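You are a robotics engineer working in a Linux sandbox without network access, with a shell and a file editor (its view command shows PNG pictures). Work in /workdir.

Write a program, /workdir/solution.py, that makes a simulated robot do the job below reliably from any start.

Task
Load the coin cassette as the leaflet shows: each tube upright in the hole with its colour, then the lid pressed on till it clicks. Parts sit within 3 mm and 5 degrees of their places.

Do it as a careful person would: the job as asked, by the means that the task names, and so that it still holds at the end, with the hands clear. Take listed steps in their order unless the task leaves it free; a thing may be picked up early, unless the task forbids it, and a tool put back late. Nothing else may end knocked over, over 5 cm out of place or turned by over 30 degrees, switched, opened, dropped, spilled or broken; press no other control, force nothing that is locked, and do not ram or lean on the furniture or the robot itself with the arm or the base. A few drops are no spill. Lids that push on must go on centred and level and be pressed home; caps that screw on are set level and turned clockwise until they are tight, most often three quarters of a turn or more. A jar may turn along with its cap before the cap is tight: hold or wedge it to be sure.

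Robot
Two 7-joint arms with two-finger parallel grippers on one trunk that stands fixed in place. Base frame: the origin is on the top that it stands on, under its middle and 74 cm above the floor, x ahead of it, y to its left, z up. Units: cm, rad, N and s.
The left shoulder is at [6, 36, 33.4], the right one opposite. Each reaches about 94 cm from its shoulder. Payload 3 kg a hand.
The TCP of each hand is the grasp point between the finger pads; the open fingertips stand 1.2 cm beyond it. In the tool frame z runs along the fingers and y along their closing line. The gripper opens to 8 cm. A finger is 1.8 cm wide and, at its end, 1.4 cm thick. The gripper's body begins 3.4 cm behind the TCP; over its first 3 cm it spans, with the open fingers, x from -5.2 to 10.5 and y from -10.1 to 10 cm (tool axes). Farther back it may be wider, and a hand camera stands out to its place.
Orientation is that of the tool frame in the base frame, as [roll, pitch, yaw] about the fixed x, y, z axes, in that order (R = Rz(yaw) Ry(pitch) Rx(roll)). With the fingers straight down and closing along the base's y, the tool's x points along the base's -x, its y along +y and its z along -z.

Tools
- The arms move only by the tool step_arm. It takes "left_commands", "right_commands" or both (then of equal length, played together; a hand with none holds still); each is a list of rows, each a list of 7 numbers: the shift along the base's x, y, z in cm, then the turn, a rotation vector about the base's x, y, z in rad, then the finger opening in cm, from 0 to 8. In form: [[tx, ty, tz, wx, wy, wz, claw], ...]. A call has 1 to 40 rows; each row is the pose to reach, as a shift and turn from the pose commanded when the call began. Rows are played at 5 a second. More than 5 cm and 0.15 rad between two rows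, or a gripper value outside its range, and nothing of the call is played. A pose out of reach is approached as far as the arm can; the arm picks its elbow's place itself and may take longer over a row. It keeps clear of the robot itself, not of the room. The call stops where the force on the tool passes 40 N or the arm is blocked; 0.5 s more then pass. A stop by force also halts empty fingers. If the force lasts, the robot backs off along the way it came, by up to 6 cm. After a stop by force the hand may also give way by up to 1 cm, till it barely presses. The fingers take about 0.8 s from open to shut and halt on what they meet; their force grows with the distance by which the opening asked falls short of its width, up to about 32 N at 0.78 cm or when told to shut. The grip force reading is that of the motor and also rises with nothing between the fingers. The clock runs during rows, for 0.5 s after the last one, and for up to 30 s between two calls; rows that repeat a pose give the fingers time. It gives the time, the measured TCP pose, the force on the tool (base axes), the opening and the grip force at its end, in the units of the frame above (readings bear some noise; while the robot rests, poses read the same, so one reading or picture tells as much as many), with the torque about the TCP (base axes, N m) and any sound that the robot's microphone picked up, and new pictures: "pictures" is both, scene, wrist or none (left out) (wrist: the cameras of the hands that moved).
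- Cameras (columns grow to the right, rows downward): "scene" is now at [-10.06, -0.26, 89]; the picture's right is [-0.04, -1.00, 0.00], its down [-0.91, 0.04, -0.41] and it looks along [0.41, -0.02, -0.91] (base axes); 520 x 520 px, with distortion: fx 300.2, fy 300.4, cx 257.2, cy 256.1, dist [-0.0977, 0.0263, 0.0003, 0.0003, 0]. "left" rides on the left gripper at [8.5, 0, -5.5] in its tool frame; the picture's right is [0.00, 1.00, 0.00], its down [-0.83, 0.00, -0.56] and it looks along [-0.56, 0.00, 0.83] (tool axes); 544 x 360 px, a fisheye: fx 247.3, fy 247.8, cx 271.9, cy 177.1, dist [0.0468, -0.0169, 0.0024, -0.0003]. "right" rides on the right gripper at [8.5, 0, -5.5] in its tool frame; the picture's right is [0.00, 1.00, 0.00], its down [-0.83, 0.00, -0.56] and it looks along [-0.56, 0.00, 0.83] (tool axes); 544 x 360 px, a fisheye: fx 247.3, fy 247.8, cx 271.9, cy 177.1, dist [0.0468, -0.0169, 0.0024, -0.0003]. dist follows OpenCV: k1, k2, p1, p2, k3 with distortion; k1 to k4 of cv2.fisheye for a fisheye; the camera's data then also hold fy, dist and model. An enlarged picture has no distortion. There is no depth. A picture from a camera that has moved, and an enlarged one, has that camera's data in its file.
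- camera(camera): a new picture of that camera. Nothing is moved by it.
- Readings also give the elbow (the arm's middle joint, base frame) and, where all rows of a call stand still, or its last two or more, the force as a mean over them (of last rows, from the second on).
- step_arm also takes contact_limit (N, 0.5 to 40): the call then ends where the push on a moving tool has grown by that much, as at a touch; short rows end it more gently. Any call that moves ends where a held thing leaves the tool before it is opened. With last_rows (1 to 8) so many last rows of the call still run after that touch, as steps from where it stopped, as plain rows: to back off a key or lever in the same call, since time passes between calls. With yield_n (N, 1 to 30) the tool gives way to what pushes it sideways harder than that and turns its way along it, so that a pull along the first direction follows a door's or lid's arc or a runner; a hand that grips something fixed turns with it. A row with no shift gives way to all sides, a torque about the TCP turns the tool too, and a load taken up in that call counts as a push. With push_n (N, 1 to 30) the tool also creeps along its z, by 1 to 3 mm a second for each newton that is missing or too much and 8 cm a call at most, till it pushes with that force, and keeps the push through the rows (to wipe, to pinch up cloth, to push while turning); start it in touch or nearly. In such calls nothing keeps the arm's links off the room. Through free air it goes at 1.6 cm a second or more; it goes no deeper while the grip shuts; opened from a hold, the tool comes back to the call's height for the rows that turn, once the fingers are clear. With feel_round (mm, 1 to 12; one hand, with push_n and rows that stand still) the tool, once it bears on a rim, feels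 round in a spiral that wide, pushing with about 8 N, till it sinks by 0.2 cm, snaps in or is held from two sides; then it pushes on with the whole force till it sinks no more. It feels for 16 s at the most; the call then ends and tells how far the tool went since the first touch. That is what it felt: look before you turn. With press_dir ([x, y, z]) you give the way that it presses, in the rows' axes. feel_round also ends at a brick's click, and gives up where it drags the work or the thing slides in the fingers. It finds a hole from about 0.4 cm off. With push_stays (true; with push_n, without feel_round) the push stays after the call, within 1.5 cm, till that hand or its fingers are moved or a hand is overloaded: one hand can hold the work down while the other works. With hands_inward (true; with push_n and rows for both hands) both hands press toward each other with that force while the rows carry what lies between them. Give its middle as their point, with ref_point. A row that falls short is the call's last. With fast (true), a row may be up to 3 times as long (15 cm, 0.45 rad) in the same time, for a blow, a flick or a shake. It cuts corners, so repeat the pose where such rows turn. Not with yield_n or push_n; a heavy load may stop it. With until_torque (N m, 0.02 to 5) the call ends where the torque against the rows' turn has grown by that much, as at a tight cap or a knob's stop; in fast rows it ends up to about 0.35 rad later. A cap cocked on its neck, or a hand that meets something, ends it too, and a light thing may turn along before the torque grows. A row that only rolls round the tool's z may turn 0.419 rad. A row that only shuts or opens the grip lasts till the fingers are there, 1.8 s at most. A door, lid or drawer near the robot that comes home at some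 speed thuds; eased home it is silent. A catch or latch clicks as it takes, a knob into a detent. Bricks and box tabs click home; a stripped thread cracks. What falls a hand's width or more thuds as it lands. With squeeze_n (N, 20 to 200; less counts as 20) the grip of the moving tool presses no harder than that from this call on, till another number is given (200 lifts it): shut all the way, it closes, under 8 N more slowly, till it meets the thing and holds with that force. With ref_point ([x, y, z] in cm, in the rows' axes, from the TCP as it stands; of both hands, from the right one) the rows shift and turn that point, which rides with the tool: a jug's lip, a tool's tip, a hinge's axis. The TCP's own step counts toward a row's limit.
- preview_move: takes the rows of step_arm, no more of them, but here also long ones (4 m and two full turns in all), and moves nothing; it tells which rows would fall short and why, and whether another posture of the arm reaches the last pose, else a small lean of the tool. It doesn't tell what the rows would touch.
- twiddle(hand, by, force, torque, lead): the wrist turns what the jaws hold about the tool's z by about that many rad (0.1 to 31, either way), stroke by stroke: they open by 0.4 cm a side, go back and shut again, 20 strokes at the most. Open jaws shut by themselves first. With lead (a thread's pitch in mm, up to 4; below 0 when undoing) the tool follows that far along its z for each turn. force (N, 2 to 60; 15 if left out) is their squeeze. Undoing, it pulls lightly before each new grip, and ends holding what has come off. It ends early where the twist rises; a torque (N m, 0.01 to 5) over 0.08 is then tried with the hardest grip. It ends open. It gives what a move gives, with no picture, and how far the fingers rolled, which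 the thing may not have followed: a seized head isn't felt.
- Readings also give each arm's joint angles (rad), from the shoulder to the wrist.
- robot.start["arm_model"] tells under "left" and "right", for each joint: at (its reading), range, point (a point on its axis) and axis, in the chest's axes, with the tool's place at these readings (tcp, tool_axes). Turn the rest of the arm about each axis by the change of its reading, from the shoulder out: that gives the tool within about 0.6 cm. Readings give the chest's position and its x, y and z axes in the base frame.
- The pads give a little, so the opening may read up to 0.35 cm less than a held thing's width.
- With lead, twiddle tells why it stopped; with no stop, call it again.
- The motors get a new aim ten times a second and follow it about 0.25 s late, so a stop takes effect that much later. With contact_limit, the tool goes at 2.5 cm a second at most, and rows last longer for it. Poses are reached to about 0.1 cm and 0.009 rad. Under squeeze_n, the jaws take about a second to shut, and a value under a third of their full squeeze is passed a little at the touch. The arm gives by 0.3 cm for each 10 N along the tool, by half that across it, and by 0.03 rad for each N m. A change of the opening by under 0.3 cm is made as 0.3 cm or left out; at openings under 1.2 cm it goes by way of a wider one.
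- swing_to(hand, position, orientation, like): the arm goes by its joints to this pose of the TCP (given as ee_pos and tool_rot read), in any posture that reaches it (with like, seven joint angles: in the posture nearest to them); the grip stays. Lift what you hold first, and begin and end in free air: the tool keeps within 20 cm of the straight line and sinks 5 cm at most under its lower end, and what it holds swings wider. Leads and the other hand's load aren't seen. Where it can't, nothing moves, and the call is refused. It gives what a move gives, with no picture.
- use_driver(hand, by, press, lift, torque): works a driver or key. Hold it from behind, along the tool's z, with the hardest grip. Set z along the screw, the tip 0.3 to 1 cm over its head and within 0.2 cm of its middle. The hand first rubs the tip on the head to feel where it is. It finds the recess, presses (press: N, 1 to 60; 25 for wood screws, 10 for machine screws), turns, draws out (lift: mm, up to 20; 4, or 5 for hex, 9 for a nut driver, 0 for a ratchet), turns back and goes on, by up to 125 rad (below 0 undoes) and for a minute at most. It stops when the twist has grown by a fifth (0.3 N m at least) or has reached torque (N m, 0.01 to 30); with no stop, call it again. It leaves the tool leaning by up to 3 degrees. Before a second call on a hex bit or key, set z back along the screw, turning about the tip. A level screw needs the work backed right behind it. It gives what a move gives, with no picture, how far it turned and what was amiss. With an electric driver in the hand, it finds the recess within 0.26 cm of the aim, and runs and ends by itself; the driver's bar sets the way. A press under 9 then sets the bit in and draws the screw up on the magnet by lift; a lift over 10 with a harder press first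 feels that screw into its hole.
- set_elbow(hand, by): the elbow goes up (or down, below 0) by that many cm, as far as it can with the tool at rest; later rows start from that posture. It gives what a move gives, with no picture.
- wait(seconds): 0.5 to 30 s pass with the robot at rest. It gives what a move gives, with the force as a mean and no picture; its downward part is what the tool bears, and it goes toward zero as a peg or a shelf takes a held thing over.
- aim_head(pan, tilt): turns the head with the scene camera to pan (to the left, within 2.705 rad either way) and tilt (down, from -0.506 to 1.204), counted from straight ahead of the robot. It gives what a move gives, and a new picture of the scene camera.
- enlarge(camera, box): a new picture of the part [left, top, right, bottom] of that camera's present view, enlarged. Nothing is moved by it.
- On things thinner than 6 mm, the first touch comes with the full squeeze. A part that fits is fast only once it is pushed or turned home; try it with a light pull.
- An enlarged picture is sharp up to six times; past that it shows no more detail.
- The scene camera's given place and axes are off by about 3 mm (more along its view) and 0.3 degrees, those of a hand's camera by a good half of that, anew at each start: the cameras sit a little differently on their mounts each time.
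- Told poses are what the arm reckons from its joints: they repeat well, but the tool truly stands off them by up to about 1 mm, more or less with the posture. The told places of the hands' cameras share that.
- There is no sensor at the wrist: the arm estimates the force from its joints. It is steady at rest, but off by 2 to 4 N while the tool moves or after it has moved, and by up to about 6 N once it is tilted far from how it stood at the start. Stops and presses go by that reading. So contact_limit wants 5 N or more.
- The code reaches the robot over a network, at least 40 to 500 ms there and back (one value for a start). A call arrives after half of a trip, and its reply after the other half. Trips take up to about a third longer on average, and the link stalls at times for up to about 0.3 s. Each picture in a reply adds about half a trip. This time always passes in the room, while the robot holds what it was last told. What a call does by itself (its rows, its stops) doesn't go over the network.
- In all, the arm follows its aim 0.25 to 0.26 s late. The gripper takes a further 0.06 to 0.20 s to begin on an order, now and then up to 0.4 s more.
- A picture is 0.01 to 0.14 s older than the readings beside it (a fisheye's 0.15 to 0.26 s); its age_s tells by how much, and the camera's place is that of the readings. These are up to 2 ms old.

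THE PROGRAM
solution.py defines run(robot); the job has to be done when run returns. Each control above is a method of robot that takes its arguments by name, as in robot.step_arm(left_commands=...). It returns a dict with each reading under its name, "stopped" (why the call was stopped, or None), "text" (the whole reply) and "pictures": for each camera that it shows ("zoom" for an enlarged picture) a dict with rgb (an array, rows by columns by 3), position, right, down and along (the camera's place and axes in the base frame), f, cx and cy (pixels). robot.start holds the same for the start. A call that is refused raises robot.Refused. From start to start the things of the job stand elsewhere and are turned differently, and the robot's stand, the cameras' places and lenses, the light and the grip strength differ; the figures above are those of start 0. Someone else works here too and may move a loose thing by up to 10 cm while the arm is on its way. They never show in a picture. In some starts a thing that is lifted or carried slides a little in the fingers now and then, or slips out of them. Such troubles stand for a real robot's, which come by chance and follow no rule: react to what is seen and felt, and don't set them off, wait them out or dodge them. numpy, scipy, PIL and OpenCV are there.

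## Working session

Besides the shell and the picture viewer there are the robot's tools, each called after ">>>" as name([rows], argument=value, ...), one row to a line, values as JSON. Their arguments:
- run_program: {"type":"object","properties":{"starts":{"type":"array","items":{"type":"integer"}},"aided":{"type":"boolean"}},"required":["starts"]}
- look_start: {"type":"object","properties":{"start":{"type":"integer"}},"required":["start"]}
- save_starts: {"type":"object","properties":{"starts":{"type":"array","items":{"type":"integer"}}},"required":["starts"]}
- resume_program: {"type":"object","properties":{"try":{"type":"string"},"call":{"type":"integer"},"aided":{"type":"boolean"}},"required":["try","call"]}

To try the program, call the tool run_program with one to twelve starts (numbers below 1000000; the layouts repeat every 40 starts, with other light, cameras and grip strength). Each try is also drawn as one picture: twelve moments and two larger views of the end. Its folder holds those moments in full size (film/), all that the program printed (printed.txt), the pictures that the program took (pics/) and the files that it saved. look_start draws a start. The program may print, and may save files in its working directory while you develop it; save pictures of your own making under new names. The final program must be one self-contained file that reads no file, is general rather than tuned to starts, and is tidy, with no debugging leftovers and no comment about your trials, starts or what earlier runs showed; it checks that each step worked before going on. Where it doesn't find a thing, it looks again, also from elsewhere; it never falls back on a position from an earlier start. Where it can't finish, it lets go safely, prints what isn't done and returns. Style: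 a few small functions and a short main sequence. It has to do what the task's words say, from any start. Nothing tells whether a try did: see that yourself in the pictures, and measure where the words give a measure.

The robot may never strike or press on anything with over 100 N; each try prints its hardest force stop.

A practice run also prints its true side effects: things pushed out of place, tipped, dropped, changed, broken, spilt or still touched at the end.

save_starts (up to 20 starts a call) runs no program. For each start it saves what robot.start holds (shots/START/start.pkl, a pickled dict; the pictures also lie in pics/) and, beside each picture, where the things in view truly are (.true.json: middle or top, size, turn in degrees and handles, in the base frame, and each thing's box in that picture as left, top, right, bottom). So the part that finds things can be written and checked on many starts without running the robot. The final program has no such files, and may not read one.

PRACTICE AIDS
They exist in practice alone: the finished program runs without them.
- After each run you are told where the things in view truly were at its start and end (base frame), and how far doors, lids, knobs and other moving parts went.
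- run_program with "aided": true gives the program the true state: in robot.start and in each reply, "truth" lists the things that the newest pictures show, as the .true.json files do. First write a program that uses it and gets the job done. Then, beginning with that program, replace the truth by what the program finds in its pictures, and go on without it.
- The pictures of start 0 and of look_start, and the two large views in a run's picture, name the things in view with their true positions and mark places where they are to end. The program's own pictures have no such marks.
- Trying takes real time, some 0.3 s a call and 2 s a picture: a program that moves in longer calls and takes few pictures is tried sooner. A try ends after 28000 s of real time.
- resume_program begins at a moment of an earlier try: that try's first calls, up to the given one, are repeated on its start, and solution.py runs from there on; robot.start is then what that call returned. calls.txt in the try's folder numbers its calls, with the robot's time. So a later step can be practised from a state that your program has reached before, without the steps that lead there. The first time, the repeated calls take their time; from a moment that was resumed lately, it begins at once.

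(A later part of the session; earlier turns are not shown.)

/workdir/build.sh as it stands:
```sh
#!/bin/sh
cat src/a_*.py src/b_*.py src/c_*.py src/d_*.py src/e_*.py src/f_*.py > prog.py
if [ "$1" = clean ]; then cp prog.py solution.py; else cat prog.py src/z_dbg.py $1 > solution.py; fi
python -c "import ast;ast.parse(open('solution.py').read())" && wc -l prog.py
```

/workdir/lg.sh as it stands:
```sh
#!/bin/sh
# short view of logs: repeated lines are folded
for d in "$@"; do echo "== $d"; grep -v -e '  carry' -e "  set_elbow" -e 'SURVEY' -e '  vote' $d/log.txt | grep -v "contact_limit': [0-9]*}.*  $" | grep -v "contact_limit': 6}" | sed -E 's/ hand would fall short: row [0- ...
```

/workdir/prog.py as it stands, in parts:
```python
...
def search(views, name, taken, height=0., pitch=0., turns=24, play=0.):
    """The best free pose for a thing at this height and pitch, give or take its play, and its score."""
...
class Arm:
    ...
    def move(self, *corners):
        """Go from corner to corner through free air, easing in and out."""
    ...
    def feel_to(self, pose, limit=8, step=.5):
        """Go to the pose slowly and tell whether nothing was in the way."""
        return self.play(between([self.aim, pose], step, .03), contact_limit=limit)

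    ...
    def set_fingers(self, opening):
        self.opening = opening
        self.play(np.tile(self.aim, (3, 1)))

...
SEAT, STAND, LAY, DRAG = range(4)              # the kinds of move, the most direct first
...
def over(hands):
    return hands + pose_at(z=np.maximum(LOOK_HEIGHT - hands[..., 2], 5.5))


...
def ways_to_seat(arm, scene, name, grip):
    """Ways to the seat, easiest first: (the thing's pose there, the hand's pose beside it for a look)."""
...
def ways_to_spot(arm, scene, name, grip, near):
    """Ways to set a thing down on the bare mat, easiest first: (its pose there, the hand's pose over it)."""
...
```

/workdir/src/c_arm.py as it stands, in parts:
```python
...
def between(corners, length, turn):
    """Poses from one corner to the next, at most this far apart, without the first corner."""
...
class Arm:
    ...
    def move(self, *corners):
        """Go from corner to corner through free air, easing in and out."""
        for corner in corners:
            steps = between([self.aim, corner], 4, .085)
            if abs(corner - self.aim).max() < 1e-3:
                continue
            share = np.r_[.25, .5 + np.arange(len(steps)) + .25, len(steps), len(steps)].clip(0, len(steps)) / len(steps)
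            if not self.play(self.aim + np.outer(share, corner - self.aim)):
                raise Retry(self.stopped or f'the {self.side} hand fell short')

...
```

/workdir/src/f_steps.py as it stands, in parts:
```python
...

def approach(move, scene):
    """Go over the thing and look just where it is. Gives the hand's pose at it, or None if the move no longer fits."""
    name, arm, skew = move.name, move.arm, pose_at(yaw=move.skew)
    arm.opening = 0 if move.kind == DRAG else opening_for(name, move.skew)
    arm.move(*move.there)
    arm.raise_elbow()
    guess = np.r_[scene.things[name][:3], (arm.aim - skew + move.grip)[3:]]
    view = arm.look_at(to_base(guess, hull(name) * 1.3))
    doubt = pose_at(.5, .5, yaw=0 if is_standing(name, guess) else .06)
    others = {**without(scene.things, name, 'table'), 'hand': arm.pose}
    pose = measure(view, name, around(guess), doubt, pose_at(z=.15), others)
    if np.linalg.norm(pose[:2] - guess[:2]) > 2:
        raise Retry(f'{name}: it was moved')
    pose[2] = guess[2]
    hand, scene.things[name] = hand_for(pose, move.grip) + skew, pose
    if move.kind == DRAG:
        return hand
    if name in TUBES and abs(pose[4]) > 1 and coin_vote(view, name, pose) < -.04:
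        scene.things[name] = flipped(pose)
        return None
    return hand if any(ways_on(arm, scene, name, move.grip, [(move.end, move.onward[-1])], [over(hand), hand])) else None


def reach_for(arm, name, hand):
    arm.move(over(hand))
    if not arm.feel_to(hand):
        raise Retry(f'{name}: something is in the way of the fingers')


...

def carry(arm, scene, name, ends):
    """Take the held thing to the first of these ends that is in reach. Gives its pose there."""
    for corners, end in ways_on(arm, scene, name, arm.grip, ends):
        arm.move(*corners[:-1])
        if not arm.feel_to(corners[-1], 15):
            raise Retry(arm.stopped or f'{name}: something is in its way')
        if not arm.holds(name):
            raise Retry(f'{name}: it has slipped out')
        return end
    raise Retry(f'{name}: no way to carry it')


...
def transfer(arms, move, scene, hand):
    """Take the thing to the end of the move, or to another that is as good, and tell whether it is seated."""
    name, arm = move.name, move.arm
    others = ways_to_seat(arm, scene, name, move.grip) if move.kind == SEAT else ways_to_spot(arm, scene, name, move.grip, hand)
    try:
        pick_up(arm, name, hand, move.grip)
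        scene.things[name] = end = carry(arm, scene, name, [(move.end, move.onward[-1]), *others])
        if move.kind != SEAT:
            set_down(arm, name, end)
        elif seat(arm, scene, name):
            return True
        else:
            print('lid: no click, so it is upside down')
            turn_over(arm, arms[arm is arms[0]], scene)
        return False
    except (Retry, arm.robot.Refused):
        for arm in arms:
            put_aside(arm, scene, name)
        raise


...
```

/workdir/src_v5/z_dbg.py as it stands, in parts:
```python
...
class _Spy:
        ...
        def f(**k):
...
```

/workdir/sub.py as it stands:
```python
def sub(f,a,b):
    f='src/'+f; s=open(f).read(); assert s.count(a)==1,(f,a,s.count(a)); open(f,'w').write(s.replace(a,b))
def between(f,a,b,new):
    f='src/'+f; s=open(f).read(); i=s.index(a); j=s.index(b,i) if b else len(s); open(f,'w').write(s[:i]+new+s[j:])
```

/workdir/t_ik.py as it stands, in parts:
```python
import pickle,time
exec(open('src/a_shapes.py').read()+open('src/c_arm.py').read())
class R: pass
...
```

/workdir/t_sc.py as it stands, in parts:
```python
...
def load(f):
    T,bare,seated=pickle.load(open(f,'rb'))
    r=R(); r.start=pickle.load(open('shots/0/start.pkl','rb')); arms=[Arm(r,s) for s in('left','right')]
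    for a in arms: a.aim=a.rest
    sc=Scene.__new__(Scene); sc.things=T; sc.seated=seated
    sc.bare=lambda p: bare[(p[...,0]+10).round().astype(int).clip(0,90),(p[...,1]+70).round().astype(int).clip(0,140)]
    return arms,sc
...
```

```bash
cd /workdir && cat > e.py <<'EOF'
from sub import *
sub('f_steps.py', '''def reach_for(arm, name, hand):
    arm.move(over(hand))
    if not arm.feel_to(hand):
''', '''def reach_for(arm, name, hand, slack=0.):
    """Lower the hand to a thing. A touch counts as arrival if no more than slack is missing."""
    arm.move(over(hand))
    if not arm.feel_to(hand) and np.linalg.norm((arm.pose - hand)[:3]) > slack:
''')
sub('f_steps.py', '''    reach_for(arm, name, hand)
    arm.set_fingers(0)''', '''    reach_for(arm, name, hand, .5)
    arm.set_fingers(0)''')
EOF
python e.py && ./build.sh; W=200 ./lg.sh runs/040_start133 | grep -v -e ' more$' -e swing_to | head -50
```

```text
1224 prog.py
== runs/040_start133
[20] preview right would meet the robot's body; short by 0.5 cm and 0.0 rad
[27] PLAN purple right grip [-2. -0. -0.03 0. -1.57 0. ] top 18 LAY [24. 6. 4.19]
[58] PLAN purple right grip [-2.6 -0. -0.93 0. 1.31 0. ] top 14 STAND [18. 6. 2.09]
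[90] PLAN purple right grip [ 0. 0. -3.05 0. 0. 0. ] top 15 SEAT 
[124] PLAN yellow right grip [ 0. 0. -3.05 0. 0. 0. ] top 15 SEAT 
[161] PLAN green right grip [-2.66 0. -0.71 0. 1.31 0. ] top 14 STAND [18. 6. 4.19]
[166] fit green [9.981, -23.719, 5.25, 0.0, 0.0, 4.441] -> [10.091, -23.93, 5.245, 0.0, 0.0, 4.441] q [0.66, 0.66, 0.66, 0.43, 0.66, 0.66, 0.66, 0.66, 0.66, 0.66] col -0.15
[167] preview right would meet the other arm; short by 3.0 cm and 0.035 rad
[191] PLAN green right grip [-2.66 -0. -0.71 0. 1.31 0. ] top 14 STAND [18. 6. 4.19]
[196] fit green [10.091, -23.93, 5.25, 0.0, 0.0, 4.359] -> [10.073, -23.97, 5.304, 0.0, 0.0, 4.359] q [0.37, 0.64, 0.64, 0.64, 0.64, 0.64, 0.64, 0.64, 0.64, 0.64] col -0.02
[197] preview right would meet the other arm; short by 3.0 cm and 0.017 rad
[221] PLAN green right grip [-2.66 -0. -0.71 0. 1.31 0. ] top 14 STAND [18. 6. 4.19]
[226] fit green [10.073, -23.97, 5.25, 0.0, 0.0, 4.419] -> [10.083, -23.964, 5.464, 0.0, 0.0, 4.419] q [0.36, 0.65, 0.65, 0.65, 0.65, 0.65, 0.65, 0.65, 0.65, 0.65] col 0.01
[227] preview right would meet the other arm; short by 3.2 cm and 0.017 rad
[245] RETRY green: no way to take it on
[265] PLAN green right grip [-2.66 0. -0.71 0. 1.31 0. ] top 14 STAND [18. 6. 4.19]
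[270] fit green [10.038, -23.875, 5.25, 0.0, 0.0, 4.121] -> [10.114, -23.935, 5.365, 0.0, 0.0, 4.121] q [0.33, 0.64, 0.64, 0.64, 0.64, 0.63, 0.64, 0.64, 0.64, 0.64] col -0.14
[271] preview right would meet the other arm; short by 2.4 cm and 0.0 rad
[296] PLAN green right grip [-2.66 0. -0.71 0. 1.31 0. ] top 14 STAND [18. 6. 4.19]
[301] fit green [10.114, -23.935, 5.25, 0.0, 0.0, 4.361] -> [10.083, -23.954, 5.205, 0.0, 0.0, 4.361] q [0.35, 0.65, 0.65, 0.65, 0.65, 0.65, 0.65, 0.65, 0.65, 0.65] col -0.07
[302] preview right would meet the other arm; short by 3.0 cm and 0.017 rad
[326] PLAN green right grip [-2.66 -0. -0.71 0. 1.31 0. ] top 14 STAND [18. 6. 4.19]
[330] fit green [10.083, -23.954, 5.25, 0.0, 0.0, 4.263] -> [10.111, -23.948, 5.328, 0.0, 0.0, 4.263] q [0.62, 0.62, 0.62, 0.62, 0.62, 0.62, 0.62, 0.62, 0.62, 0.62] col -0.04
[357] PLAN green right grip [ 0. 0. -3.05 0. 0. 0. ] top 15 SEAT 
[391] PLAN orange left grip [ 0. 0. -3.05 0. 0. 0. ] top 15 SEAT 
[424] PLAN blue left grip [ 0. 0. -3.05 0. 0. 0. ] top 15 SEAT 
[458] PLAN red right grip [ 0. 0. -3.05 0. 0. 0. ] top 15 SEAT 
[462] fit red [40.103, 29.304, 5.95, 0.0, 0.0, 6.779] -> [40.303, 29.37, 5.829, 0.0, 0.0, 6.779] q [0.47, 0.68, 0.68, 0.68, 0.47, 0.47, 0.38, 0.68, 0.68, 0.68] col 0.61
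[493] PLAN lid left grip [ 0. 0. -0.7 0. 0. 0. ] top 19 SEAT 
[508] fit lid [0.0, 0.0, -0.7, 0.0, 0.0, 0.0] -> [0.001, 0.149, -0.601, -0.0, -0.002, -0.002] q [0.78, 0.78, 0.78, 0.43, 0.33, 0.29] col 0.30
[513] step left {'contact_limit': 22} [41.54, -1.58, 13.4] F [-3.2, 1.2, -1.7] w 4.18 the force on the tool changed by as much as was asked; the snap
[530] END
```

```bash
cd /workdir && cat > e.py <<'EOF'
from sub import *
sub('f_steps.py', '''def approach(move, scene):''', '''def ends_for(move, scene, hand):
    """The end of a move, then others that are nearly as good."""
    held = move.arm, scene, move.name, move.grip
    return [(move.end, move.onward[-1]), *(ways_to_seat(*held) if move.kind == SEAT else ways_to_spot(*held, hand)[::8])]


def approach(move, scene):''')
sub('f_steps.py', '''[(move.end, move.onward[-1])], [over(hand), hand]))''', '''ends_for(move, scene, hand), [over(hand), hand]))''')
sub('f_steps.py', '''    name, arm = move.name, move.arm
    others = ways_to_seat(arm, scene, name, move.grip) if move.kind == SEAT else ways_to_spot(arm, scene, name, move.grip, hand)
''', '''    name, arm, ends = move.name, move.arm, ends_for(move, scene, hand)
''')
sub('f_steps.py', '''carry(arm, scene, name, [(move.end, move.onward[-1]), *others])''', '''carry(arm, scene, name, ends)''')
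EOF
python e.py && ./build.sh
```

```text
1229 prog.py
```

>>> run_program(starts=[173,127,147,129,136,142])

```text
start 173: the program ran to its end; ended at 1619 s after 637 calls; force stops 0; side effects: tube five cent on the floor; picture: runs/041_start173/film.png
truly, at the start (base frame, cm): cassette frame middle [41.2, -1.3, 6.4], turned -95.0 degrees; two euro tube middle [43.8, -30.0, 1.4], turned 118.0 degrees; one euro tube middle [19.4, 21.8, 5.3], turned 164.0 degrees; fifty cent tube middle [10.2, -23.9, 5.3], turned -122.0 degrees; twenty cent tube middle [39.1, 24.7, 6.0], turned -76.0 degrees; ten cent tube middle [31.0, -26.2, 6.0], turned -72.0 degrees; five cent tube middle [40.3, 29.4, 6.0], turned -87.0 degrees; cassette lid middle [20.6, -9.9, 0.8], turned -9.0 degrees; leaflet middle [60.3, -6.6, 13.3], turned -94.0 degrees; tube stand middle [40.3, 29.4, 1.4], turned -104.0 degrees
truly, at the end (base frame, cm): cassette frame middle [41.2, -1.3, 6.4], turned -95.0 degrees; two euro tube middle [42.4, 8.0, 6.5], turned -83.0 degrees; one euro tube middle [42.0, 4.3, 6.5], turned 145.0 degrees; fifty cent tube middle [41.7, 0.5, 6.5], turned 70.0 degrees; twenty cent tube middle [41.4, -3.3, 6.5], turned -41.0 degrees; ten cent tube middle [41.1, -7.1, 6.5], turned 79.0 degrees; five cent tube middle [-62.7, -32.9, -72.7], turned 119.0 degrees; cassette lid middle [20.6, -9.9, 0.8], turned -9.0 degrees
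stopped in row 16 (right hand): the held thing left the tool; the commanded pose is now the measured one
stopped in row 5 (left hand): the held thing left the tool; the commanded pose is now the measured one
stopped in row 5 (left hand): the held thing left the tool; the commanded pose is now the measured one
stopped in row 14 (right hand): the held thing left the tool; the commanded pose is now the measured one
red: not to be seen
red: not to be seen
red: not to be seen
red: not to be seen
red: not to be seen
red: not to be seen
red: not to be seen
red: not to be seen
red: not to be seen
red: not to be seen
red: not to be seen
red: not to be seen
red: not to be seen
red: not to be seen
not done: red, lid

start 127: the program ran to its end; ended at 777 s after 502 calls; force stops 0; side effects: none; picture: runs/041_start127/film.png
truly, at the start (base frame, cm): cassette frame middle [23.9, -17.6, 6.4], turned 174.0 degrees; two euro tube middle [19.4, -32.9, 5.3], turned 74.0 degrees; one euro tube middle [41.1, -5.3, 5.3], turned -164.0 degrees; fifty cent tube middle [41.9, -38.3, 5.3], turned -111.0 degrees; twenty cent tube middle [35.8, 12.1, 6.0], turned -58.0 degrees; ten cent tube middle [31.9, -35.3, 6.0], turned -104.0 degrees; five cent tube middle [35.5, 16.8, 6.0], turned -69.0 degrees; cassette lid middle [24.0, 11.6, 0.8], turned 101.0 degrees; leaflet middle [56.3, -14.8, 13.3], turned -91.0 degrees; tube stand middle [35.5, 16.8, 1.4], turned -86.0 degrees
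truly, at the end (base frame, cm): cassette frame middle [23.9, -17.6, 6.4], turned 174.0 degrees; two euro tube middle [33.3, -19.1, 6.5], turned 27.0 degrees; one euro tube middle [29.5, -18.7, 6.5], turned 171.0 degrees; fifty cent tube middle [25.7, -18.2, 6.5], turned -133.0 degrees; twenty cent tube middle [21.9, -17.8, 6.5], turned 18.0 degrees; ten cent tube middle [18.2, -17.4, 6.5], turned 2.0 degrees; five cent tube middle [14.4, -17.0, 6.5], turned -47.0 degrees; cassette lid middle [23.9, -18.0, 12.7], turned 174.0 degrees
done

start 147: the program ran to its end; ended at 1114 s after 484 calls; force stops 0; side effects: none; picture: runs/041_start147/film.png
truly, at the start (base frame, cm): cassette frame middle [30.2, -14.0, 6.4], turned -90.0 degrees; two euro tube middle [40.7, -29.5, 5.3], turned -101.0 degrees; one euro tube middle [23.6, 24.8, 5.3], turned 71.0 degrees; twenty cent tube middle [40.2, 7.2, 6.0], turned -31.0 degrees; ten cent tube middle [33.0, -38.8, 6.0], turned -98.0 degrees; five cent tube middle [37.7, 11.3, 6.0], turned -42.0 degrees; cassette lid middle [15.1, -10.6, 0.8], turned -115.0 degrees; leaflet middle [56.7, -15.6, 13.3], turned -92.0 degrees
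truly, at the end (base frame, cm): cassette frame middle [30.2, -14.0, 6.4], turned -90.0 degrees; two euro tube middle [30.6, -4.5, 6.5], turned 147.0 degrees; one euro tube middle [30.6, -8.4, 6.5], turned 32.0 degrees; fifty cent tube middle [30.6, -12.2, 6.5], turned 71.0 degrees; twenty cent tube middle [30.6, -15.9, 6.5], turned -29.0 degrees; ten cent tube middle [30.6, -19.7, 6.5], turned 11.0 degrees; five cent tube middle [30.6, -23.5, 6.5], turned -132.0 degrees; cassette lid middle [30.6, -14.0, 12.7], turned -90.0 degrees
stopped in row 5 (left hand): the held thing left the tool; the commanded pose is now the measured one
stopped in row 24 (left hand): the held thing left the tool; the commanded pose is now the measured one
done

start 129: the program ran to its end; ended at 1151 s after 553 calls; force stops 0; side effects: none; picture: runs/041_start129/film.png
truly, at the start (base frame, cm): cassette frame middle [40.9, -0.9, 6.4], turned -94.0 degrees; two euro tube middle [17.8, -27.9, 5.3], turned -166.0 degrees; one euro tube middle [24.7, 30.7, 5.3], turned -176.0 degrees; fifty cent tube middle [26.0, -23.8, 5.3], turned 61.0 degrees; twenty cent tube middle [36.6, 20.9, 6.0], turned -96.0 degrees; ten cent tube middle [43.5, -23.2, 6.0], turned -122.0 degrees; five cent tube middle [39.3, 24.8, 6.0], turned -107.0 degrees; cassette lid middle [18.2, 2.7, 0.8], turned -46.0 degrees; leaflet middle [61.3, -8.9, 13.3], turned -88.0 degrees; tube stand middle [39.3, 24.8, 1.4], turned -124.0 degrees; tube stand middle [41.6, -27.6, 1.4], turned -113.0 degrees
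truly, at the end (base frame, cm): cassette frame middle [40.9, -0.9, 6.4], turned -94.0 degrees; two euro tube middle [41.9, 8.5, 6.5], turned -88.0 degrees; one euro tube middle [41.7, 4.7, 6.5], turned 55.0 degrees; fifty cent tube middle [41.4, 0.9, 6.5], turned 150.0 degrees; twenty cent tube middle [41.1, -2.9, 6.5], turned -77.0 degrees; ten cent tube middle [40.8, -6.6, 6.5], turned -148.0 degrees; five cent tube middle [40.5, -10.5, 6.5], turned 117.0 degrees; cassette lid middle [41.3, -0.9, 12.7], turned -94.0 degrees
stopped in row 5 (right hand): the held thing left the tool; the commanded pose is now the measured one
stopped in row 13 (right hand): the held thing left the tool; the commanded pose is now the measured one
stopped in row 5 (right hand): the held thing left the tool; the commanded pose is now the measured one
done

start 136: the program ran to its end; ended at 800 s after 359 calls; force stops 0; side effects: none; picture: runs/041_start136/film.png
truly, at the start (base frame, cm): cassette frame middle [34.2, -16.7, 6.4], turned -88.0 degrees; one euro tube middle [34.7, 25.0, 5.3], turned 11.0 degrees; fifty cent tube middle [24.8, -21.0, 5.3], turned 34.0 degrees; twenty cent tube middle [36.3, 2.7, 6.0], turned -68.0 degrees; ten cent tube middle [22.1, -33.4, 6.0], turned -111.0 degrees; five cent tube middle [36.9, 7.4, 6.0], turned -79.0 degrees; cassette lid middle [15.8, 1.4, 0.8], turned -93.0 degrees; leaflet middle [57.1, -17.6, 13.3], turned -92.0 degrees; tube stand middle [36.9, 7.4, 1.4], turned -96.0 degrees
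truly, at the end (base frame, cm): cassette frame middle [34.2, -16.7, 6.4], turned -88.0 degrees; two euro tube middle [34.3, -7.2, 6.5], turned 158.0 degrees; one euro tube middle [34.4, -11.0, 6.5], turned -130.0 degrees; fifty cent tube middle [34.6, -14.8, 6.5], turned -49.0 degrees; twenty cent tube middle [34.7, -18.6, 6.5], turned -82.0 degrees; ten cent tube middle [34.8, -22.4, 6.5], turned -86.0 degrees; five cent tube middle [35.0, -26.1, 6.5], turned -86.0 degrees; cassette lid middle [34.6, -16.7, 12.7], turned 92.0 degrees
done

start 142: the program ran to its end; ended at 742 s after 379 calls; force stops 0; side effects: none; picture: runs/041_start142/film.png
truly, at the start (base frame, cm): cassette frame middle [36.7, 10.0, 6.4], turned -77.0 degrees; two euro tube middle [43.0, -20.1, 5.3], turned 64.0 degrees; one euro tube middle [28.4, 47.2, 5.3], turned -160.0 degrees; fifty cent tube middle [18.4, -2.0, 5.3], turned 98.0 degrees; twenty cent tube middle [40.8, 34.5, 6.0], turned -42.0 degrees; ten cent tube middle [31.9, -11.6, 6.0], turned -116.0 degrees; five cent tube middle [39.1, 39.0, 6.0], turned -53.0 degrees; cassette lid middle [12.6, 17.2, 0.8], turned 60.0 degrees; leaflet middle [57.2, 9.5, 13.3], turned -91.0 degrees; tube stand middle [39.1, 39.0, 1.4], turned -70.0 degrees; tube stand middle [30.5, -16.2, 1.4], turned -107.0 degrees
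truly, at the end (base frame, cm): cassette frame middle [36.7, 10.0, 6.4], turned -77.0 degrees; two euro tube middle [34.9, 19.3, 6.5], turned 163.0 degrees; one euro tube middle [35.8, 15.7, 6.5], turned 171.0 degrees; fifty cent tube middle [36.7, 12.0, 6.5], turned -111.0 degrees; twenty cent tube middle [37.5, 8.3, 6.5], turned -50.0 degrees; ten cent tube middle [38.4, 4.6, 6.5], turned 175.0 degrees; five cent tube middle [39.3, 0.9, 6.5], turned -110.0 degrees; cassette lid middle [37.1, 10.1, 12.7], turned -77.0 degrees
done
```

```bash
cd /workdir; grep -e 'PLAN red' -e 'held thing' -e 'PLAN' -e '  carry' runs/041_start173/log.txt | grep -v RETRY | sed 's/there.*grip//' | cut -c1-260 | tail -22; grep SURVEY runs/041_start173/log.txt | grep -o 'red [^)]*)' | uniq | tail -22; cat slips.py
```

```text
[62 208s]   step right {} [48.04, -42.2, 13.41] F [-2.9, -1.2, 2.1] w 0.19 stopped in row 16 (right hand): the held thing left the tool; the commanded pose is now th 
[89 342s] PLAN purple right  [ 0.    0.   -3.05  0.    0.    0.  ] top 15 SEAT 
[89 342s]   carry [ 48.23 -43.17  12.     0.     0.     4.55] [22.    8.   15.    0.    0.    4.59] [35.28  8.67 15.    0.    0.    4.63] [35.28  8.67 15.    0.    0.    4.63]
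[123 444s] PLAN yellow right  [ 0.    0.   -3.05  0.    0.    0.  ] top 15 SEAT 
[123 444s]   carry [19.43 22.12 12.    0.    0.    4.92] [34.94  4.93 15.    0.    0.    4.63] [34.94  4.93 15.    0.    0.    4.63]
[159 544s] PLAN green right  [-2.66  0.   -0.71  0.    1.31  0.  ] top 14 STAND [18.    6.    4.19]
[159 544s]   carry [ 10.26 -23.85  12.     0.    -1.31   4.39] [22.   -8.   14.    0.   -1.31  4.29] [18.    6.   14.    0.   -1.31  4.19] [18.    6.   14.    0.   -1.31  4.19]
[228 635s] PLAN green right  [ 0.    0.   -3.05  0.    0.    0.  ] top 15 SEAT 
[228 635s]   carry [18.38  2.81 12.    0.    0.    7.4 ] [34.61  1.13 15.    0.    0.    4.64] [34.61  1.13 15.    0.    0.    4.64]
[262 727s] PLAN orange left  [ 0.    0.   -3.05  0.    0.    0.  ] top 15 SEAT 
[262 727s]   carry [39.29 24.68 15.    0.    0.    1.43] [32.    8.   15.    0.    0.    1.46] [34.35 -2.67 15.    0.    0.    1.5 ] [34.35 -2.67 15.    0.    0.    1.5 ]
[271 740s]   step left {} [38.86, 24.67, 15.02] F [1.3, -0.5, -1.1] w 0.0 stopped in row 5 (left hand): the held thing left the tool; the commanded pose is now the  
[296 838s] PLAN orange right  [ 0.    0.   -3.05  0.    0.    0.  ] top 15 SEAT 
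[296 838s]   carry [39.   25.1  15.    0.    0.    4.02] [32.    8.   15.    0.    0.    4.33] [34.42 -2.66 15.    0.    0.    4.64] [34.42 -2.66 15.    0.    0.    4.64]
[336 942s] PLAN blue left  [ 0.    0.   -3.05  0.    0.    0.  ] top 15 SEAT 
[336 942s]   carry [ 30.95 -26.39  15.     0.     0.    -0.76] [34.1  -6.4  15.    0.    0.    1.49] [34.1  -6.4  15.    0.    0.    1.49]
[346 958s]   step left {} [31.2, -26.01, 14.96] F [1.8, 1.3, -3.1] w 0.0 stopped in row 5 (left hand): the held thing left the tool; the commanded pose is now the  
[372 1057s] PLAN blue left  [ 0.    0.   -3.05  0.    0.    0.  ] top 15 SEAT 
[372 1057s]   carry [ 31.08 -26.16  15.     0.     0.    -1.34] [34.09 -6.49 15.    0.    0.    1.49] [34.09 -6.49 15.    0.    0.    1.49]
[408 1140s] PLAN red right  [ 0.    0.   -3.05  0.    0.    0.  ] top 15 SEAT 
[408 1140s]   carry [40.23 29.35 15.    0.    0.    7.17] [ 33.81 -10.17  15.     0.     0.     4.64] [ 33.81 -10.17  15.     0.     0.     4.64]
[419 1158s]   step right {} [37.54, 13.35, 15.0] F [2.0, -1.5, 1.0] w 0.0 stopped in row 14 (right hand): the held thing left the tool; the commanded pose is now th 
red 1.42 (40.1,29.3,6.0 p0 y0)
red 1.43 (40.1,29.3,6.0 p0 y0)
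red 1.40 (40.1,29.3,6.0 p0 y0)
red 3.14 (40.3,29.0,6.0 p0 y0)
red 1.98 (40.2,29.3,6.0 p0 y0)
red 4.37 (40.5,29.5,6.0 p0 y0)
red 2.01 (40.2,29.3,6.0 p0 y0)
red 0.26 (74.1,-16.7,1.2 p-90 y56)
red 0.21 (74.6,-15.1,5.2 p0 y0)
red 0.27 (73.4,-16.5,1.2 p-90 y62)
red 0.28 (72.4,-17.7,1.2 p90 y241)
red 0.18 (74.9,-13.5,5.2 p0 y0)
red 0.22 (73.1,-17.9,1.2 p90 y248)
red 0.24 (72.7,-17.9,1.2 p90 y244)
red 0.26 (73.7,-15.3,1.2 p-90 y43)
red 0.27 (73.3,-16.4,1.2 p-90 y60)
red 0.26 (73.7,-16.6,1.2 p-90 y56)
red 0.18 (74.4,-15.0,5.2 p0 y0)
red 0.19 (74.6,-15.1,5.2 p0 y0)
red 0.29 (73.5,-16.5,1.2 p-90 y64)
red 0.25 (73.0,-17.9,1.2 p90 y246)
red 0.26 (73.0,-17.9,1.2 p90 y245)
import re,sys,numpy as np
for d in sys.argv[1:]:
    L=open(d+'/log.txt').read().split('\n'); T={}
    try: T={int(m[0]):float(m[1]) for m in re.findall(r'^\s*(\d+)\D+?t[ =]*([\d.]+)',open(d+'/calls.txt').read(),re.M)}
    except: pass
    for i,l in enumerate(L):
        if 'PLAN' in l: name=l.split()[3]; pl=l; p0=re.findall(r'\[([^\]]*)\] grip',l)[0].split()[:2]
        if 'SURVEY' in l: fr=re.search(r'frame \S+ (\([^)]*\))',l).group(1)
        if ' step ' in l and re.search('left the|slip|no longer|lost',l):
            pos=re.search(r'\} (\[[^\]]*\])',l).group(1); nx=next((x for x in L[i:] if 'SURVEY' in x),'')
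            m=re.search(name+r' \S+ (\([^)]*\))',nx)
            print(d[5:],l.split()[0],name,'from',p0,'slip at',pos,'->',m and m.group(1),'frame',fr,'final' in pl or 'SEAT' in pl)
```

View /workdir/runs/041_start173/film.png

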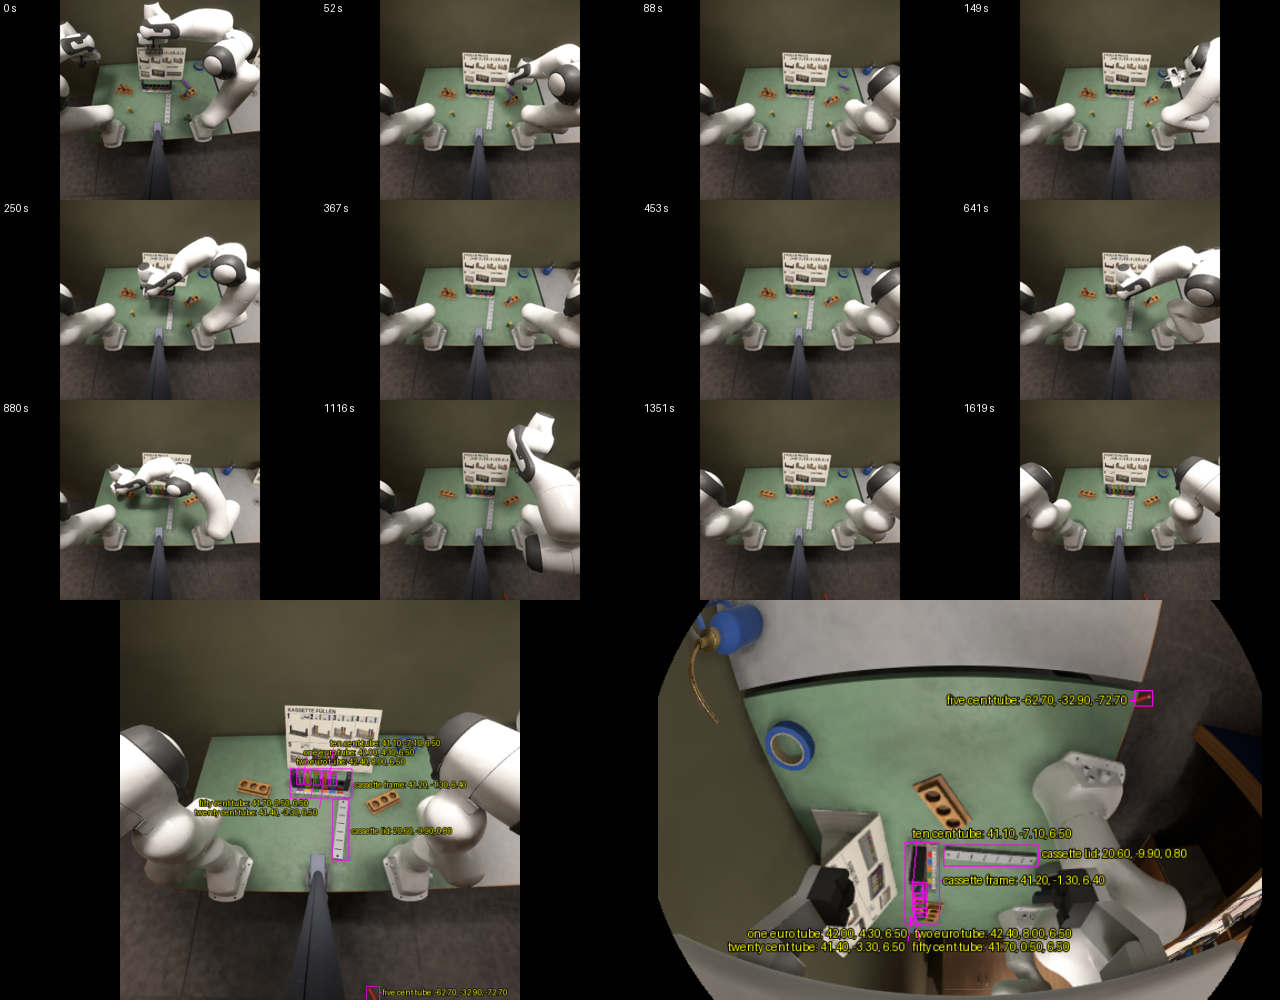

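```bash
cd /workdir && python slips.py $(ls -d runs/02[6-9]* runs/03[12689]* runs/04* | while read d; do [ -f $d/log.txt ] && echo $d; done) | python -c "
import sys,re,numpy as np
for l in sys.stdin:
    p=eval(re.search(r'slip at (\[[^\]]*\])',l).group(1)); f=[float(x) for x in eval(re.search(r'from (\[[^\]]*\])',l).group(1))]
    m=re.search(r'-> \(([-\d.]+),([-\d.]+),([-\d.]+) p(\S+)',l)
    w=l.split()
    print(w[0][:3],w[0][9:].ljust(4),w[2].ljust(7),'z %4.1f'%p[2],'from start %3.0f'%np.hypot(p[0]-f[0],p[1]-f[1]), 'rolled %3.0f z %s p %s'%(np.hypot(p[0]-float(m[1]),p[1]-float(m[2])),m[3],m[4]) if m else None)
" | sort -k5 -n
```

```text
036 64   yellow  z  4.2 from start  32 rolled   1 z 1.3 p 90
026 7    blue    z  7.8 from start  35 rolled   4 z 1.2 p -90
026 8    green   z  8.0 from start   6 rolled   2 z 1.4 p 90
032 66   lid     z  8.0 from start   1 rolled   8 z 0.8 p 0
036 87   lid     z  8.0 from start   8 rolled   4 z 0.8 p 0
029 69   red     z  9.4 from start   1 rolled   5 z 1.2 p 90
040 128  lid     z 10.8 from start   1 rolled   0 z 0.8 p 0
036 64   yellow  z 11.1 from start   5 rolled   2 z 1.3 p 90
026 13   purple  z 11.3 from start  41 rolled   0 z 1.5 p 90
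031 59   lid     z 11.6 from start  32 rolled   4 z 0.8 p 0
026 8    green   z 12.0 from start   0 rolled   3 z 1.4 p 90
028 58   lid     z 12.0 from start  11 rolled   3 z 0.8 p 0
031 93   yellow  z 12.0 from start   0 rolled   0 z 5.2 p 0
038 139  yellow  z 12.0 from start   1 rolled   0 z 5.2 p 0
028 58   green   z 12.1 from start   1 rolled   2 z 5.2 p 0
039 135  green   z 12.2 from start   0 rolled   0 z 5.2 p 0
039 123  yellow  z 12.6 from start   3 rolled   2 z 5.2 p 0
040 134  purple  z 12.7 from start   0 rolled   1 z 1.5 p -90
041 173  purple  z 13.4 from start   2 rolled   1 z 5.2 p 0
028 58   green   z 13.5 from start  18 rolled  13 z 1.4 p 90
028 58   purple  z 13.6 from start  12 rolled   6 z 5.2 p 0
029 69   red     z 13.7 from start  17 rolled   3 z 1.2 p 90
026 7    yellow  z 13.8 from start   8 rolled   1 z 5.2 p 0
038 85   blue    z 13.8 from start  15 rolled   7 z 5.2 p 0
026 7    green   z 13.9 from start   5 rolled   6 z 1.4 p 90
032 47   green   z 13.9 from start  15 rolled   6 z 1.4 p 90
029 69   purple  z 14.2 from start   0 rolled   1 z 1.5 p -90
026 24   green   z 14.9 from start   0 rolled   0 z 5.2 p 0
029 69   red     z 14.9 from start  15 rolled   7 z 1.2 p 90
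031 93   red     z 14.9 from start  23 rolled  30 z 1.2 p 90
026 13   red     z 15.0 from start   0 rolled   0 z 6.0 p 0
026 8    yellow  z 15.0 from start  10 rolled   8 z 1.3 p 90
029 61   red     z 15.0 from start   1 rolled   1 z 6.0 p 0
029 63   purple  z 15.0 from start  23 rolled  14 z 1.5 p 90
029 69   orange  z 15.0 from start   1 rolled   1 z 6.0 p 0
031 59   red     z 15.0 from start   0 rolled   0 z 6.0 p 0
032 68   red     z 15.0 from start  18 rolled  12 z 1.2 p 90
040 144  green   z 15.0 from start  22 rolled   7 z 1.4 p 90
041 129  orange  z 15.0 from start   0 rolled   0 z 6.0 p 0
041 147  red     z 15.0 from start  27 rolled   5 z 1.2 p 90
041 173  blue    z 15.0 from start   0 rolled   0 z 6.0 p 0
041 173  orange  z 15.0 from start   0 rolled   0 z 6.0 p 0
041 173  red     z 15.0 from start  16 rolled  47 z 1.2 p -90
028 58   purple  z 15.1 from start  18 rolled  13 z 1.5 p 90
029 61   blue    z 15.1 from start   1 rolled   1 z 6.0 p 0
031 93   blue    z 15.1 from start   1 rolled   0 z 6.0 p 0
032 50   blue    z 15.1 from start   1 rolled   1 z 6.0 p 0
038 139  red     z 15.1 from start   1 rolled   1 z 6.0 p 0
040 134  orange  z 15.1 from start   1 rolled   1 z 6.0 p 0
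041 147  orange  z 15.1 from start   0 rolled   0 z 6.0 p 0
026 8    green   z 15.7 from start  68 rolled   7 z 1.4 p 90
026 8    lid     z 17.7 from start   0 rolled   5 z 0.8 p 0
041 129  purple  z 17.7 from start   1 rolled   0 z 5.2 p 0
032 66   green   z 17.9 from start   0 rolled   0 z 5.2 p 0
026 7    green   z 18.0 from start   0 rolled   8 z 1.4 p 90
031 59   green   z 18.0 from start  19 rolled   7 z 5.2 p 0
032 47   green   z 18.0 from start  31 rolled   2 z 1.4 p 90
032 47   green   z 18.0 from start  42 rolled   8 z 1.4 p -90
039 143  purple  z 18.0 from start   0 rolled   0 z 5.2 p 0
029 69   purple  z 18.1 from start  53 rolled  10 z 1.5 p 90
039 135  lid     z 18.5 from start   4 rolled   0 z 0.8 p 0
027 43   purple  z 18.6 from start   1 rolled   0 z 5.2 p 0
031 59   lid     z 18.9 from start  50 rolled   1 z 0.8 p 0
026 7    lid     z 19.0 from start  16 rolled   3 z 0.8 p 0
026 7    blue    z 23.0 from start  12 rolled  11 z 1.2 p -90
029 69   purple  z 23.0 from start   0 rolled  12 z 1.5 p 90
038 85   blue    z 23.0 from start  13 rolled  15 z 1.2 p 90
041 129  purple  z 23.0 from start  44 rolled  21 z 1.5 p 90
040 134  purple  z 28.7 from start   0 rolled   3 z 1.5 p 90
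040 134  purple  z 41.0 from start   0 rolled   2 z 1.5 p 90
031 59   green   z 41.1 from start  51 rolled   8 z 3.1 p 66
```

```bash
cd /workdir && cat > e.py <<'EOF'
from sub import *
sub('c_arm.py', '''through free air, easing in and out."""''', '''through free air, easing in and out, and more gently with a load."""''')
sub('c_arm.py', '''between([self.aim, corner], 4, .085)''', '''between([self.aim, corner], 4 if self.opening else 2.4, .085)''')
EOF
python e.py && ./build.sh; W=200 ./lg.sh runs/041_start173 | grep -v -e ' more$' -e swing_to | sed -n 1,30p | cut -c1-170; grep LEANT runs/041*/log.txt | grep -v 'first touch'
```

```text
1229 prog.py
== runs/041_start173
[21] PLAN purple right grip [-2. 0. -0.03 0. -1.57 0. ] top 8 LAY [ 48. -45. 4.19]
[50] PLAN purple right grip [-2.6 0. -0.93 0. 1.31 0. ] top 14 STAND [ 48. -42. 1.05]
[62] step right {} [48.04, -42.2, 13.41] F [-2.9, -1.2, 2.1] w 0.19 the held thing left the tool
[62] RETRY the held thing left the tool
[89] PLAN purple right grip [ 0. 0. -3.05 0. 0. 0. ] top 15 SEAT 
[123] PLAN yellow right grip [ 0. 0. -3.05 0. 0. 0. ] top 15 SEAT 
[159] PLAN green right grip [-2.66 0. -0.71 0. 1.31 0. ] top 14 STAND [18. 6. 4.19]
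[164] fit green [10.255, -23.854, 5.25, 0.0, 0.0, 4.394] -> [10.544, -23.876, 5.178, 0.0, 0.0, 4.394] q [0.36, 0.67, 0.67, 0.67, 0.39, 0.67, 0.38, 0.67, 0.67, 0.67] col -
[165] preview right would meet the other arm; short by 1.2 cm and 0.017 rad
[228] PLAN green right grip [ 0. 0. -3.05 0. 0. 0. ] top 15 SEAT 
[262] PLAN orange left grip [ 0. 0. -3.05 0. 0. 0. ] top 15 SEAT 
[271] step left {} [38.86, 24.67, 15.02] F [1.3, -0.5, -1.1] w 0.0 the held thing left the tool
[271] RETRY the held thing left the tool
[296] PLAN orange right grip [ 0. 0. -3.05 0. 0. 0. ] top 15 SEAT 
[336] PLAN blue left grip [ 0. 0. -3.05 0. 0. 0. ] top 15 SEAT 
[346] step left {} [31.2, -26.01, 14.96] F [1.8, 1.3, -3.1] w 0.0 the held thing left the tool
[346] RETRY the held thing left the tool
[372] PLAN blue left grip [ 0. 0. -3.05 0. 0. 0. ] top 15 SEAT 
[408] PLAN red right grip [ 0. 0. -3.05 0. 0. 0. ] top 15 SEAT 
[419] step right {} [37.54, 13.35, 15.0] F [2.0, -1.5, 1.0] w 0.0 the held thing left the tool
[419] RETRY the held thing left the tool
[420] step left {} [29.98, 66.05, 42.04] F [1.7, 0.6, -0.7] w 4.9 thud
[441] RETRY red: not to be seen
[455] RETRY red: not to be seen
[469] RETRY red: not to be seen
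[483] RETRY red: not to be seen
[497] RETRY red: not to be seen
[511] RETRY red: not to be seen
[525] RETRY red: not to be seen
```

>>> run_program(starts=[173,122,131,132,140,141])

```text
start 173: the program ran to its end; ended at 1312 s after 600 calls; force stops 0; side effects: none; picture: runs/042_start173/film.png
truly, at the start (base frame, cm): cassette frame middle [41.2, -1.3, 6.4], turned -95.0 degrees; two euro tube middle [43.8, -30.0, 1.4], turned 118.0 degrees; one euro tube middle [19.4, 21.8, 5.3], turned 164.0 degrees; fifty cent tube middle [10.2, -23.9, 5.3], turned -122.0 degrees; twenty cent tube middle [39.1, 24.7, 6.0], turned -76.0 degrees; ten cent tube middle [31.0, -26.2, 6.0], turned -72.0 degrees; five cent tube middle [40.3, 29.4, 6.0], turned -87.0 degrees; cassette lid middle [20.6, -9.9, 0.8], turned -9.0 degrees; leaflet middle [60.3, -6.6, 13.3], turned -94.0 degrees; tube stand middle [40.3, 29.4, 1.4], turned -104.0 degrees
truly, at the end (base frame, cm): cassette frame middle [41.2, -1.3, 6.4], turned -95.0 degrees; two euro tube middle [42.3, 8.1, 6.5], turned -48.0 degrees; one euro tube middle [42.0, 4.3, 6.5], turned 141.0 degrees; fifty cent tube middle [41.7, 0.5, 6.5], turned -172.0 degrees; twenty cent tube middle [41.4, -3.3, 6.5], turned 130.0 degrees; ten cent tube middle [41.1, -7.1, 6.5], turned 39.0 degrees; five cent tube middle [40.8, -10.9, 6.5], turned -98.0 degrees; cassette lid middle [41.6, -1.4, 12.7], turned 85.0 degrees
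stopped in row 13 (right hand): the held thing left the tool; the commanded pose is now the measured one
stopped in row 24 (left hand): the held thing left the tool; the commanded pose is now the measured one
stopped in row 12 (left hand): the held thing left the tool; the commanded pose is now the measured one
lid: no click, so it is upside down
the left hand fell short
done

start 122: the program ran to its end; ended at 751 s after 341 calls; force stops 0; side effects: none; picture: runs/042_start122/film.png
truly, at the start (base frame, cm): cassette frame middle [37.3, 2.4, 6.4], turned -83.0 degrees; two euro tube middle [51.7, -30.9, 5.3], turned -78.0 degrees; one euro tube middle [22.9, 8.7, 5.3], turned -49.0 degrees; fifty cent tube middle [43.3, -17.0, 5.3], turned -174.0 degrees; twenty cent tube middle [39.7, 24.2, 6.0], turned -46.0 degrees; ten cent tube middle [35.4, -19.8, 6.0], turned -109.0 degrees; five cent tube middle [38.4, 28.9, 6.0], turned -57.0 degrees; cassette lid middle [17.6, -11.9, 0.8], turned -95.0 degrees; leaflet middle [59.4, -0.1, 13.3], turned -87.0 degrees; tube stand middle [38.4, 28.9, 1.4], turned -74.0 degrees
truly, at the end (base frame, cm): cassette frame middle [37.3, 2.4, 6.4], turned -83.0 degrees; two euro tube middle [36.5, 11.8, 6.5], turned -23.0 degrees; one euro tube middle [37.0, 8.1, 6.5], turned 49.0 degrees; fifty cent tube middle [37.5, 4.3, 6.5], turned -171.0 degrees; twenty cent tube middle [37.9, 0.5, 6.5], turned -52.0 degrees; ten cent tube middle [38.5, -3.2, 6.5], turned 56.0 degrees; five cent tube middle [38.9, -7.0, 6.5], turned -109.0 degrees; cassette lid middle [37.7, 2.4, 12.7], turned -83.0 degrees
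stopped in row 15 (right hand): the held thing left the tool; the commanded pose is now the measured one
stopped in row 7 (left hand): the held thing left the tool; the commanded pose is now the measured one
done

start 131: the program ran to its end; ended at 574 s after 281 calls; force stops 0; side effects: none; picture: runs/042_start131/film.png
truly, at the start (base frame, cm): cassette frame middle [41.2, 0.2, 6.4], turned -100.0 degrees; two euro tube middle [28.9, -14.5, 5.3], turned 96.0 degrees; one euro tube middle [27.7, 17.9, 5.3], turned 168.0 degrees; fifty cent tube middle [48.1, -22.1, 5.3], turned -92.0 degrees; twenty cent tube middle [36.1, 25.5, 6.0], turned -65.0 degrees; ten cent tube middle [38.1, -26.0, 6.0], turned -85.0 degrees; five cent tube middle [36.4, 30.2, 6.0], turned -76.0 degrees; cassette lid middle [19.0, -17.3, 0.8], turned -95.0 degrees; leaflet middle [62.1, -1.3, 13.3], turned -93.0 degrees; tube stand middle [36.4, 30.2, 1.4], turned -93.0 degrees
truly, at the end (base frame, cm): cassette frame middle [41.2, 0.2, 6.4], turned -100.0 degrees; two euro tube middle [43.2, 9.5, 6.5], turned 26.0 degrees; one euro tube middle [42.6, 5.7, 6.5], turned 159.0 degrees; fifty cent tube middle [41.9, 1.9, 6.5], turned -11.0 degrees; twenty cent tube middle [41.3, -1.8, 6.5], turned -80.0 degrees; ten cent tube middle [40.6, -5.5, 6.5], turned -57.0 degrees; five cent tube middle [40.0, -9.2, 6.5], turned 174.0 degrees; cassette lid middle [41.6, 0.1, 12.7], turned -100.0 degrees
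done

start 132: the program ran to its end; ended at 835 s after 437 calls; force stops 0; side effects: none; picture: runs/042_start132/film.png
truly, at the start (base frame, cm): cassette frame middle [37.3, 10.2, 6.4], turned -85.0 degrees; two euro tube middle [28.4, -4.3, 5.3], turned 6.0 degrees; one euro tube middle [19.3, 23.8, 5.3], turned -35.0 degrees; fifty cent tube middle [47.6, -16.4, 5.3], turned 24.0 degrees; twenty cent tube middle [40.5, 34.9, 6.0], turned -54.0 degrees; ten cent tube middle [34.2, -16.3, 6.0], turned -70.0 degrees; five cent tube middle [39.8, 39.6, 6.0], turned -65.0 degrees; cassette lid middle [14.4, 4.7, 0.8], turned -102.0 degrees; leaflet middle [55.7, 8.3, 13.3], turned -89.0 degrees; tube stand middle [39.8, 39.6, 1.4], turned -82.0 degrees; tube stand middle [36.6, -20.5, 1.4], turned -61.0 degrees
truly, at the end (base frame, cm): cassette frame middle [37.3, 10.2, 6.4], turned -85.0 degrees; two euro tube middle [36.8, 19.7, 6.5], turned 107.0 degrees; one euro tube middle [37.2, 15.9, 6.5], turned 17.0 degrees; fifty cent tube middle [37.5, 12.1, 6.5], turned 37.0 degrees; twenty cent tube middle [37.8, 8.3, 6.5], turned 111.0 degrees; ten cent tube middle [38.2, 4.5, 6.5], turned 81.0 degrees; five cent tube middle [38.5, 0.7, 6.5], turned -4.0 degrees; cassette lid middle [37.7, 10.2, 12.7], turned -85.0 degrees
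lid: something is in the way of the fingers
done

start 140: the program ran to its end; ended at 736 s after 336 calls; force stops 0; side effects: none; picture: runs/042_start140/film.png
truly, at the start (base frame, cm): cassette frame middle [38.5, -7.2, 6.4], turned -75.0 degrees; two euro tube middle [26.2, -34.2, 5.3], turned 6.0 degrees; one euro tube middle [22.7, 18.2, 5.3], turned -95.0 degrees; fifty cent tube middle [38.5, -48.2, 5.3], turned -116.0 degrees; twenty cent tube middle [42.8, 13.6, 6.0], turned -59.0 degrees; ten cent tube middle [35.1, -27.5, 6.0], turned -85.0 degrees; five cent tube middle [42.6, 18.4, 6.0], turned -70.0 degrees; cassette lid middle [16.7, -4.1, 0.8], turned 101.0 degrees; leaflet middle [60.2, -7.4, 13.3], turned -89.0 degrees; tube stand middle [42.6, 18.4, 1.4], turned -87.0 degrees; tube stand middle [36.2, -32.1, 1.4], turned -76.0 degrees
truly, at the end (base frame, cm): cassette frame middle [38.5, -7.2, 6.4], turned -75.0 degrees; two euro tube middle [36.4, 2.1, 6.5], turned -180.0 degrees; one euro tube middle [37.4, -1.6, 6.5], turned -75.0 degrees; fifty cent tube middle [38.3, -5.3, 6.5], turned 60.0 degrees; twenty cent tube middle [39.3, -8.9, 6.5], turned -63.0 degrees; ten cent tube middle [40.3, -12.6, 6.5], turned 176.0 degrees; five cent tube middle [41.3, -16.2, 6.5], turned 171.0 degrees; cassette lid middle [38.8, -7.1, 12.7], turned -75.0 degrees
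stopped in row 5 (left hand): the held thing left the tool; the commanded pose is now the measured one
done

start 141: the program ran to its end; ended at 549 s after 286 calls; force stops 0; side effects: none; picture: runs/042_start141/film.png
truly, at the start (base frame, cm): cassette frame middle [34.6, -11.2, 6.4], turned -87.0 degrees; two euro tube middle [49.7, -40.7, 5.3], turned -61.0 degrees; one euro tube middle [31.9, 12.6, 5.3], turned -103.0 degrees; fifty cent tube middle [45.3, -21.6, 5.3], turned 143.0 degrees; twenty cent tube middle [44.1, 14.1, 6.0], turned -35.0 degrees; ten cent tube middle [35.5, -34.0, 6.0], turned -78.0 degrees; five cent tube middle [42.0, 18.4, 6.0], turned -46.0 degrees; cassette lid middle [14.3, -9.0, 0.8], turned -90.0 degrees; leaflet middle [62.4, -8.0, 13.3], turned -89.0 degrees; tube stand middle [42.0, 18.4, 1.4], turned -63.0 degrees; tube stand middle [37.2, -38.5, 1.4], turned -69.0 degrees
truly, at the end (base frame, cm): cassette frame middle [34.6, -11.2, 6.4], turned -87.0 degrees; two euro tube middle [34.5, -1.7, 6.5], turned 0.0 degrees; one euro tube middle [34.6, -5.5, 6.5], turned -153.0 degrees; fifty cent tube middle [34.8, -9.3, 6.5], turned -173.0 degrees; twenty cent tube middle [35.1, -13.1, 6.5], turned -52.0 degrees; ten cent tube middle [35.2, -16.9, 6.5], turned -31.0 degrees; five cent tube middle [35.5, -20.6, 6.5], turned -153.0 degrees; cassette lid middle [35.0, -11.2, 12.7], turned 93.0 degrees
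done
```

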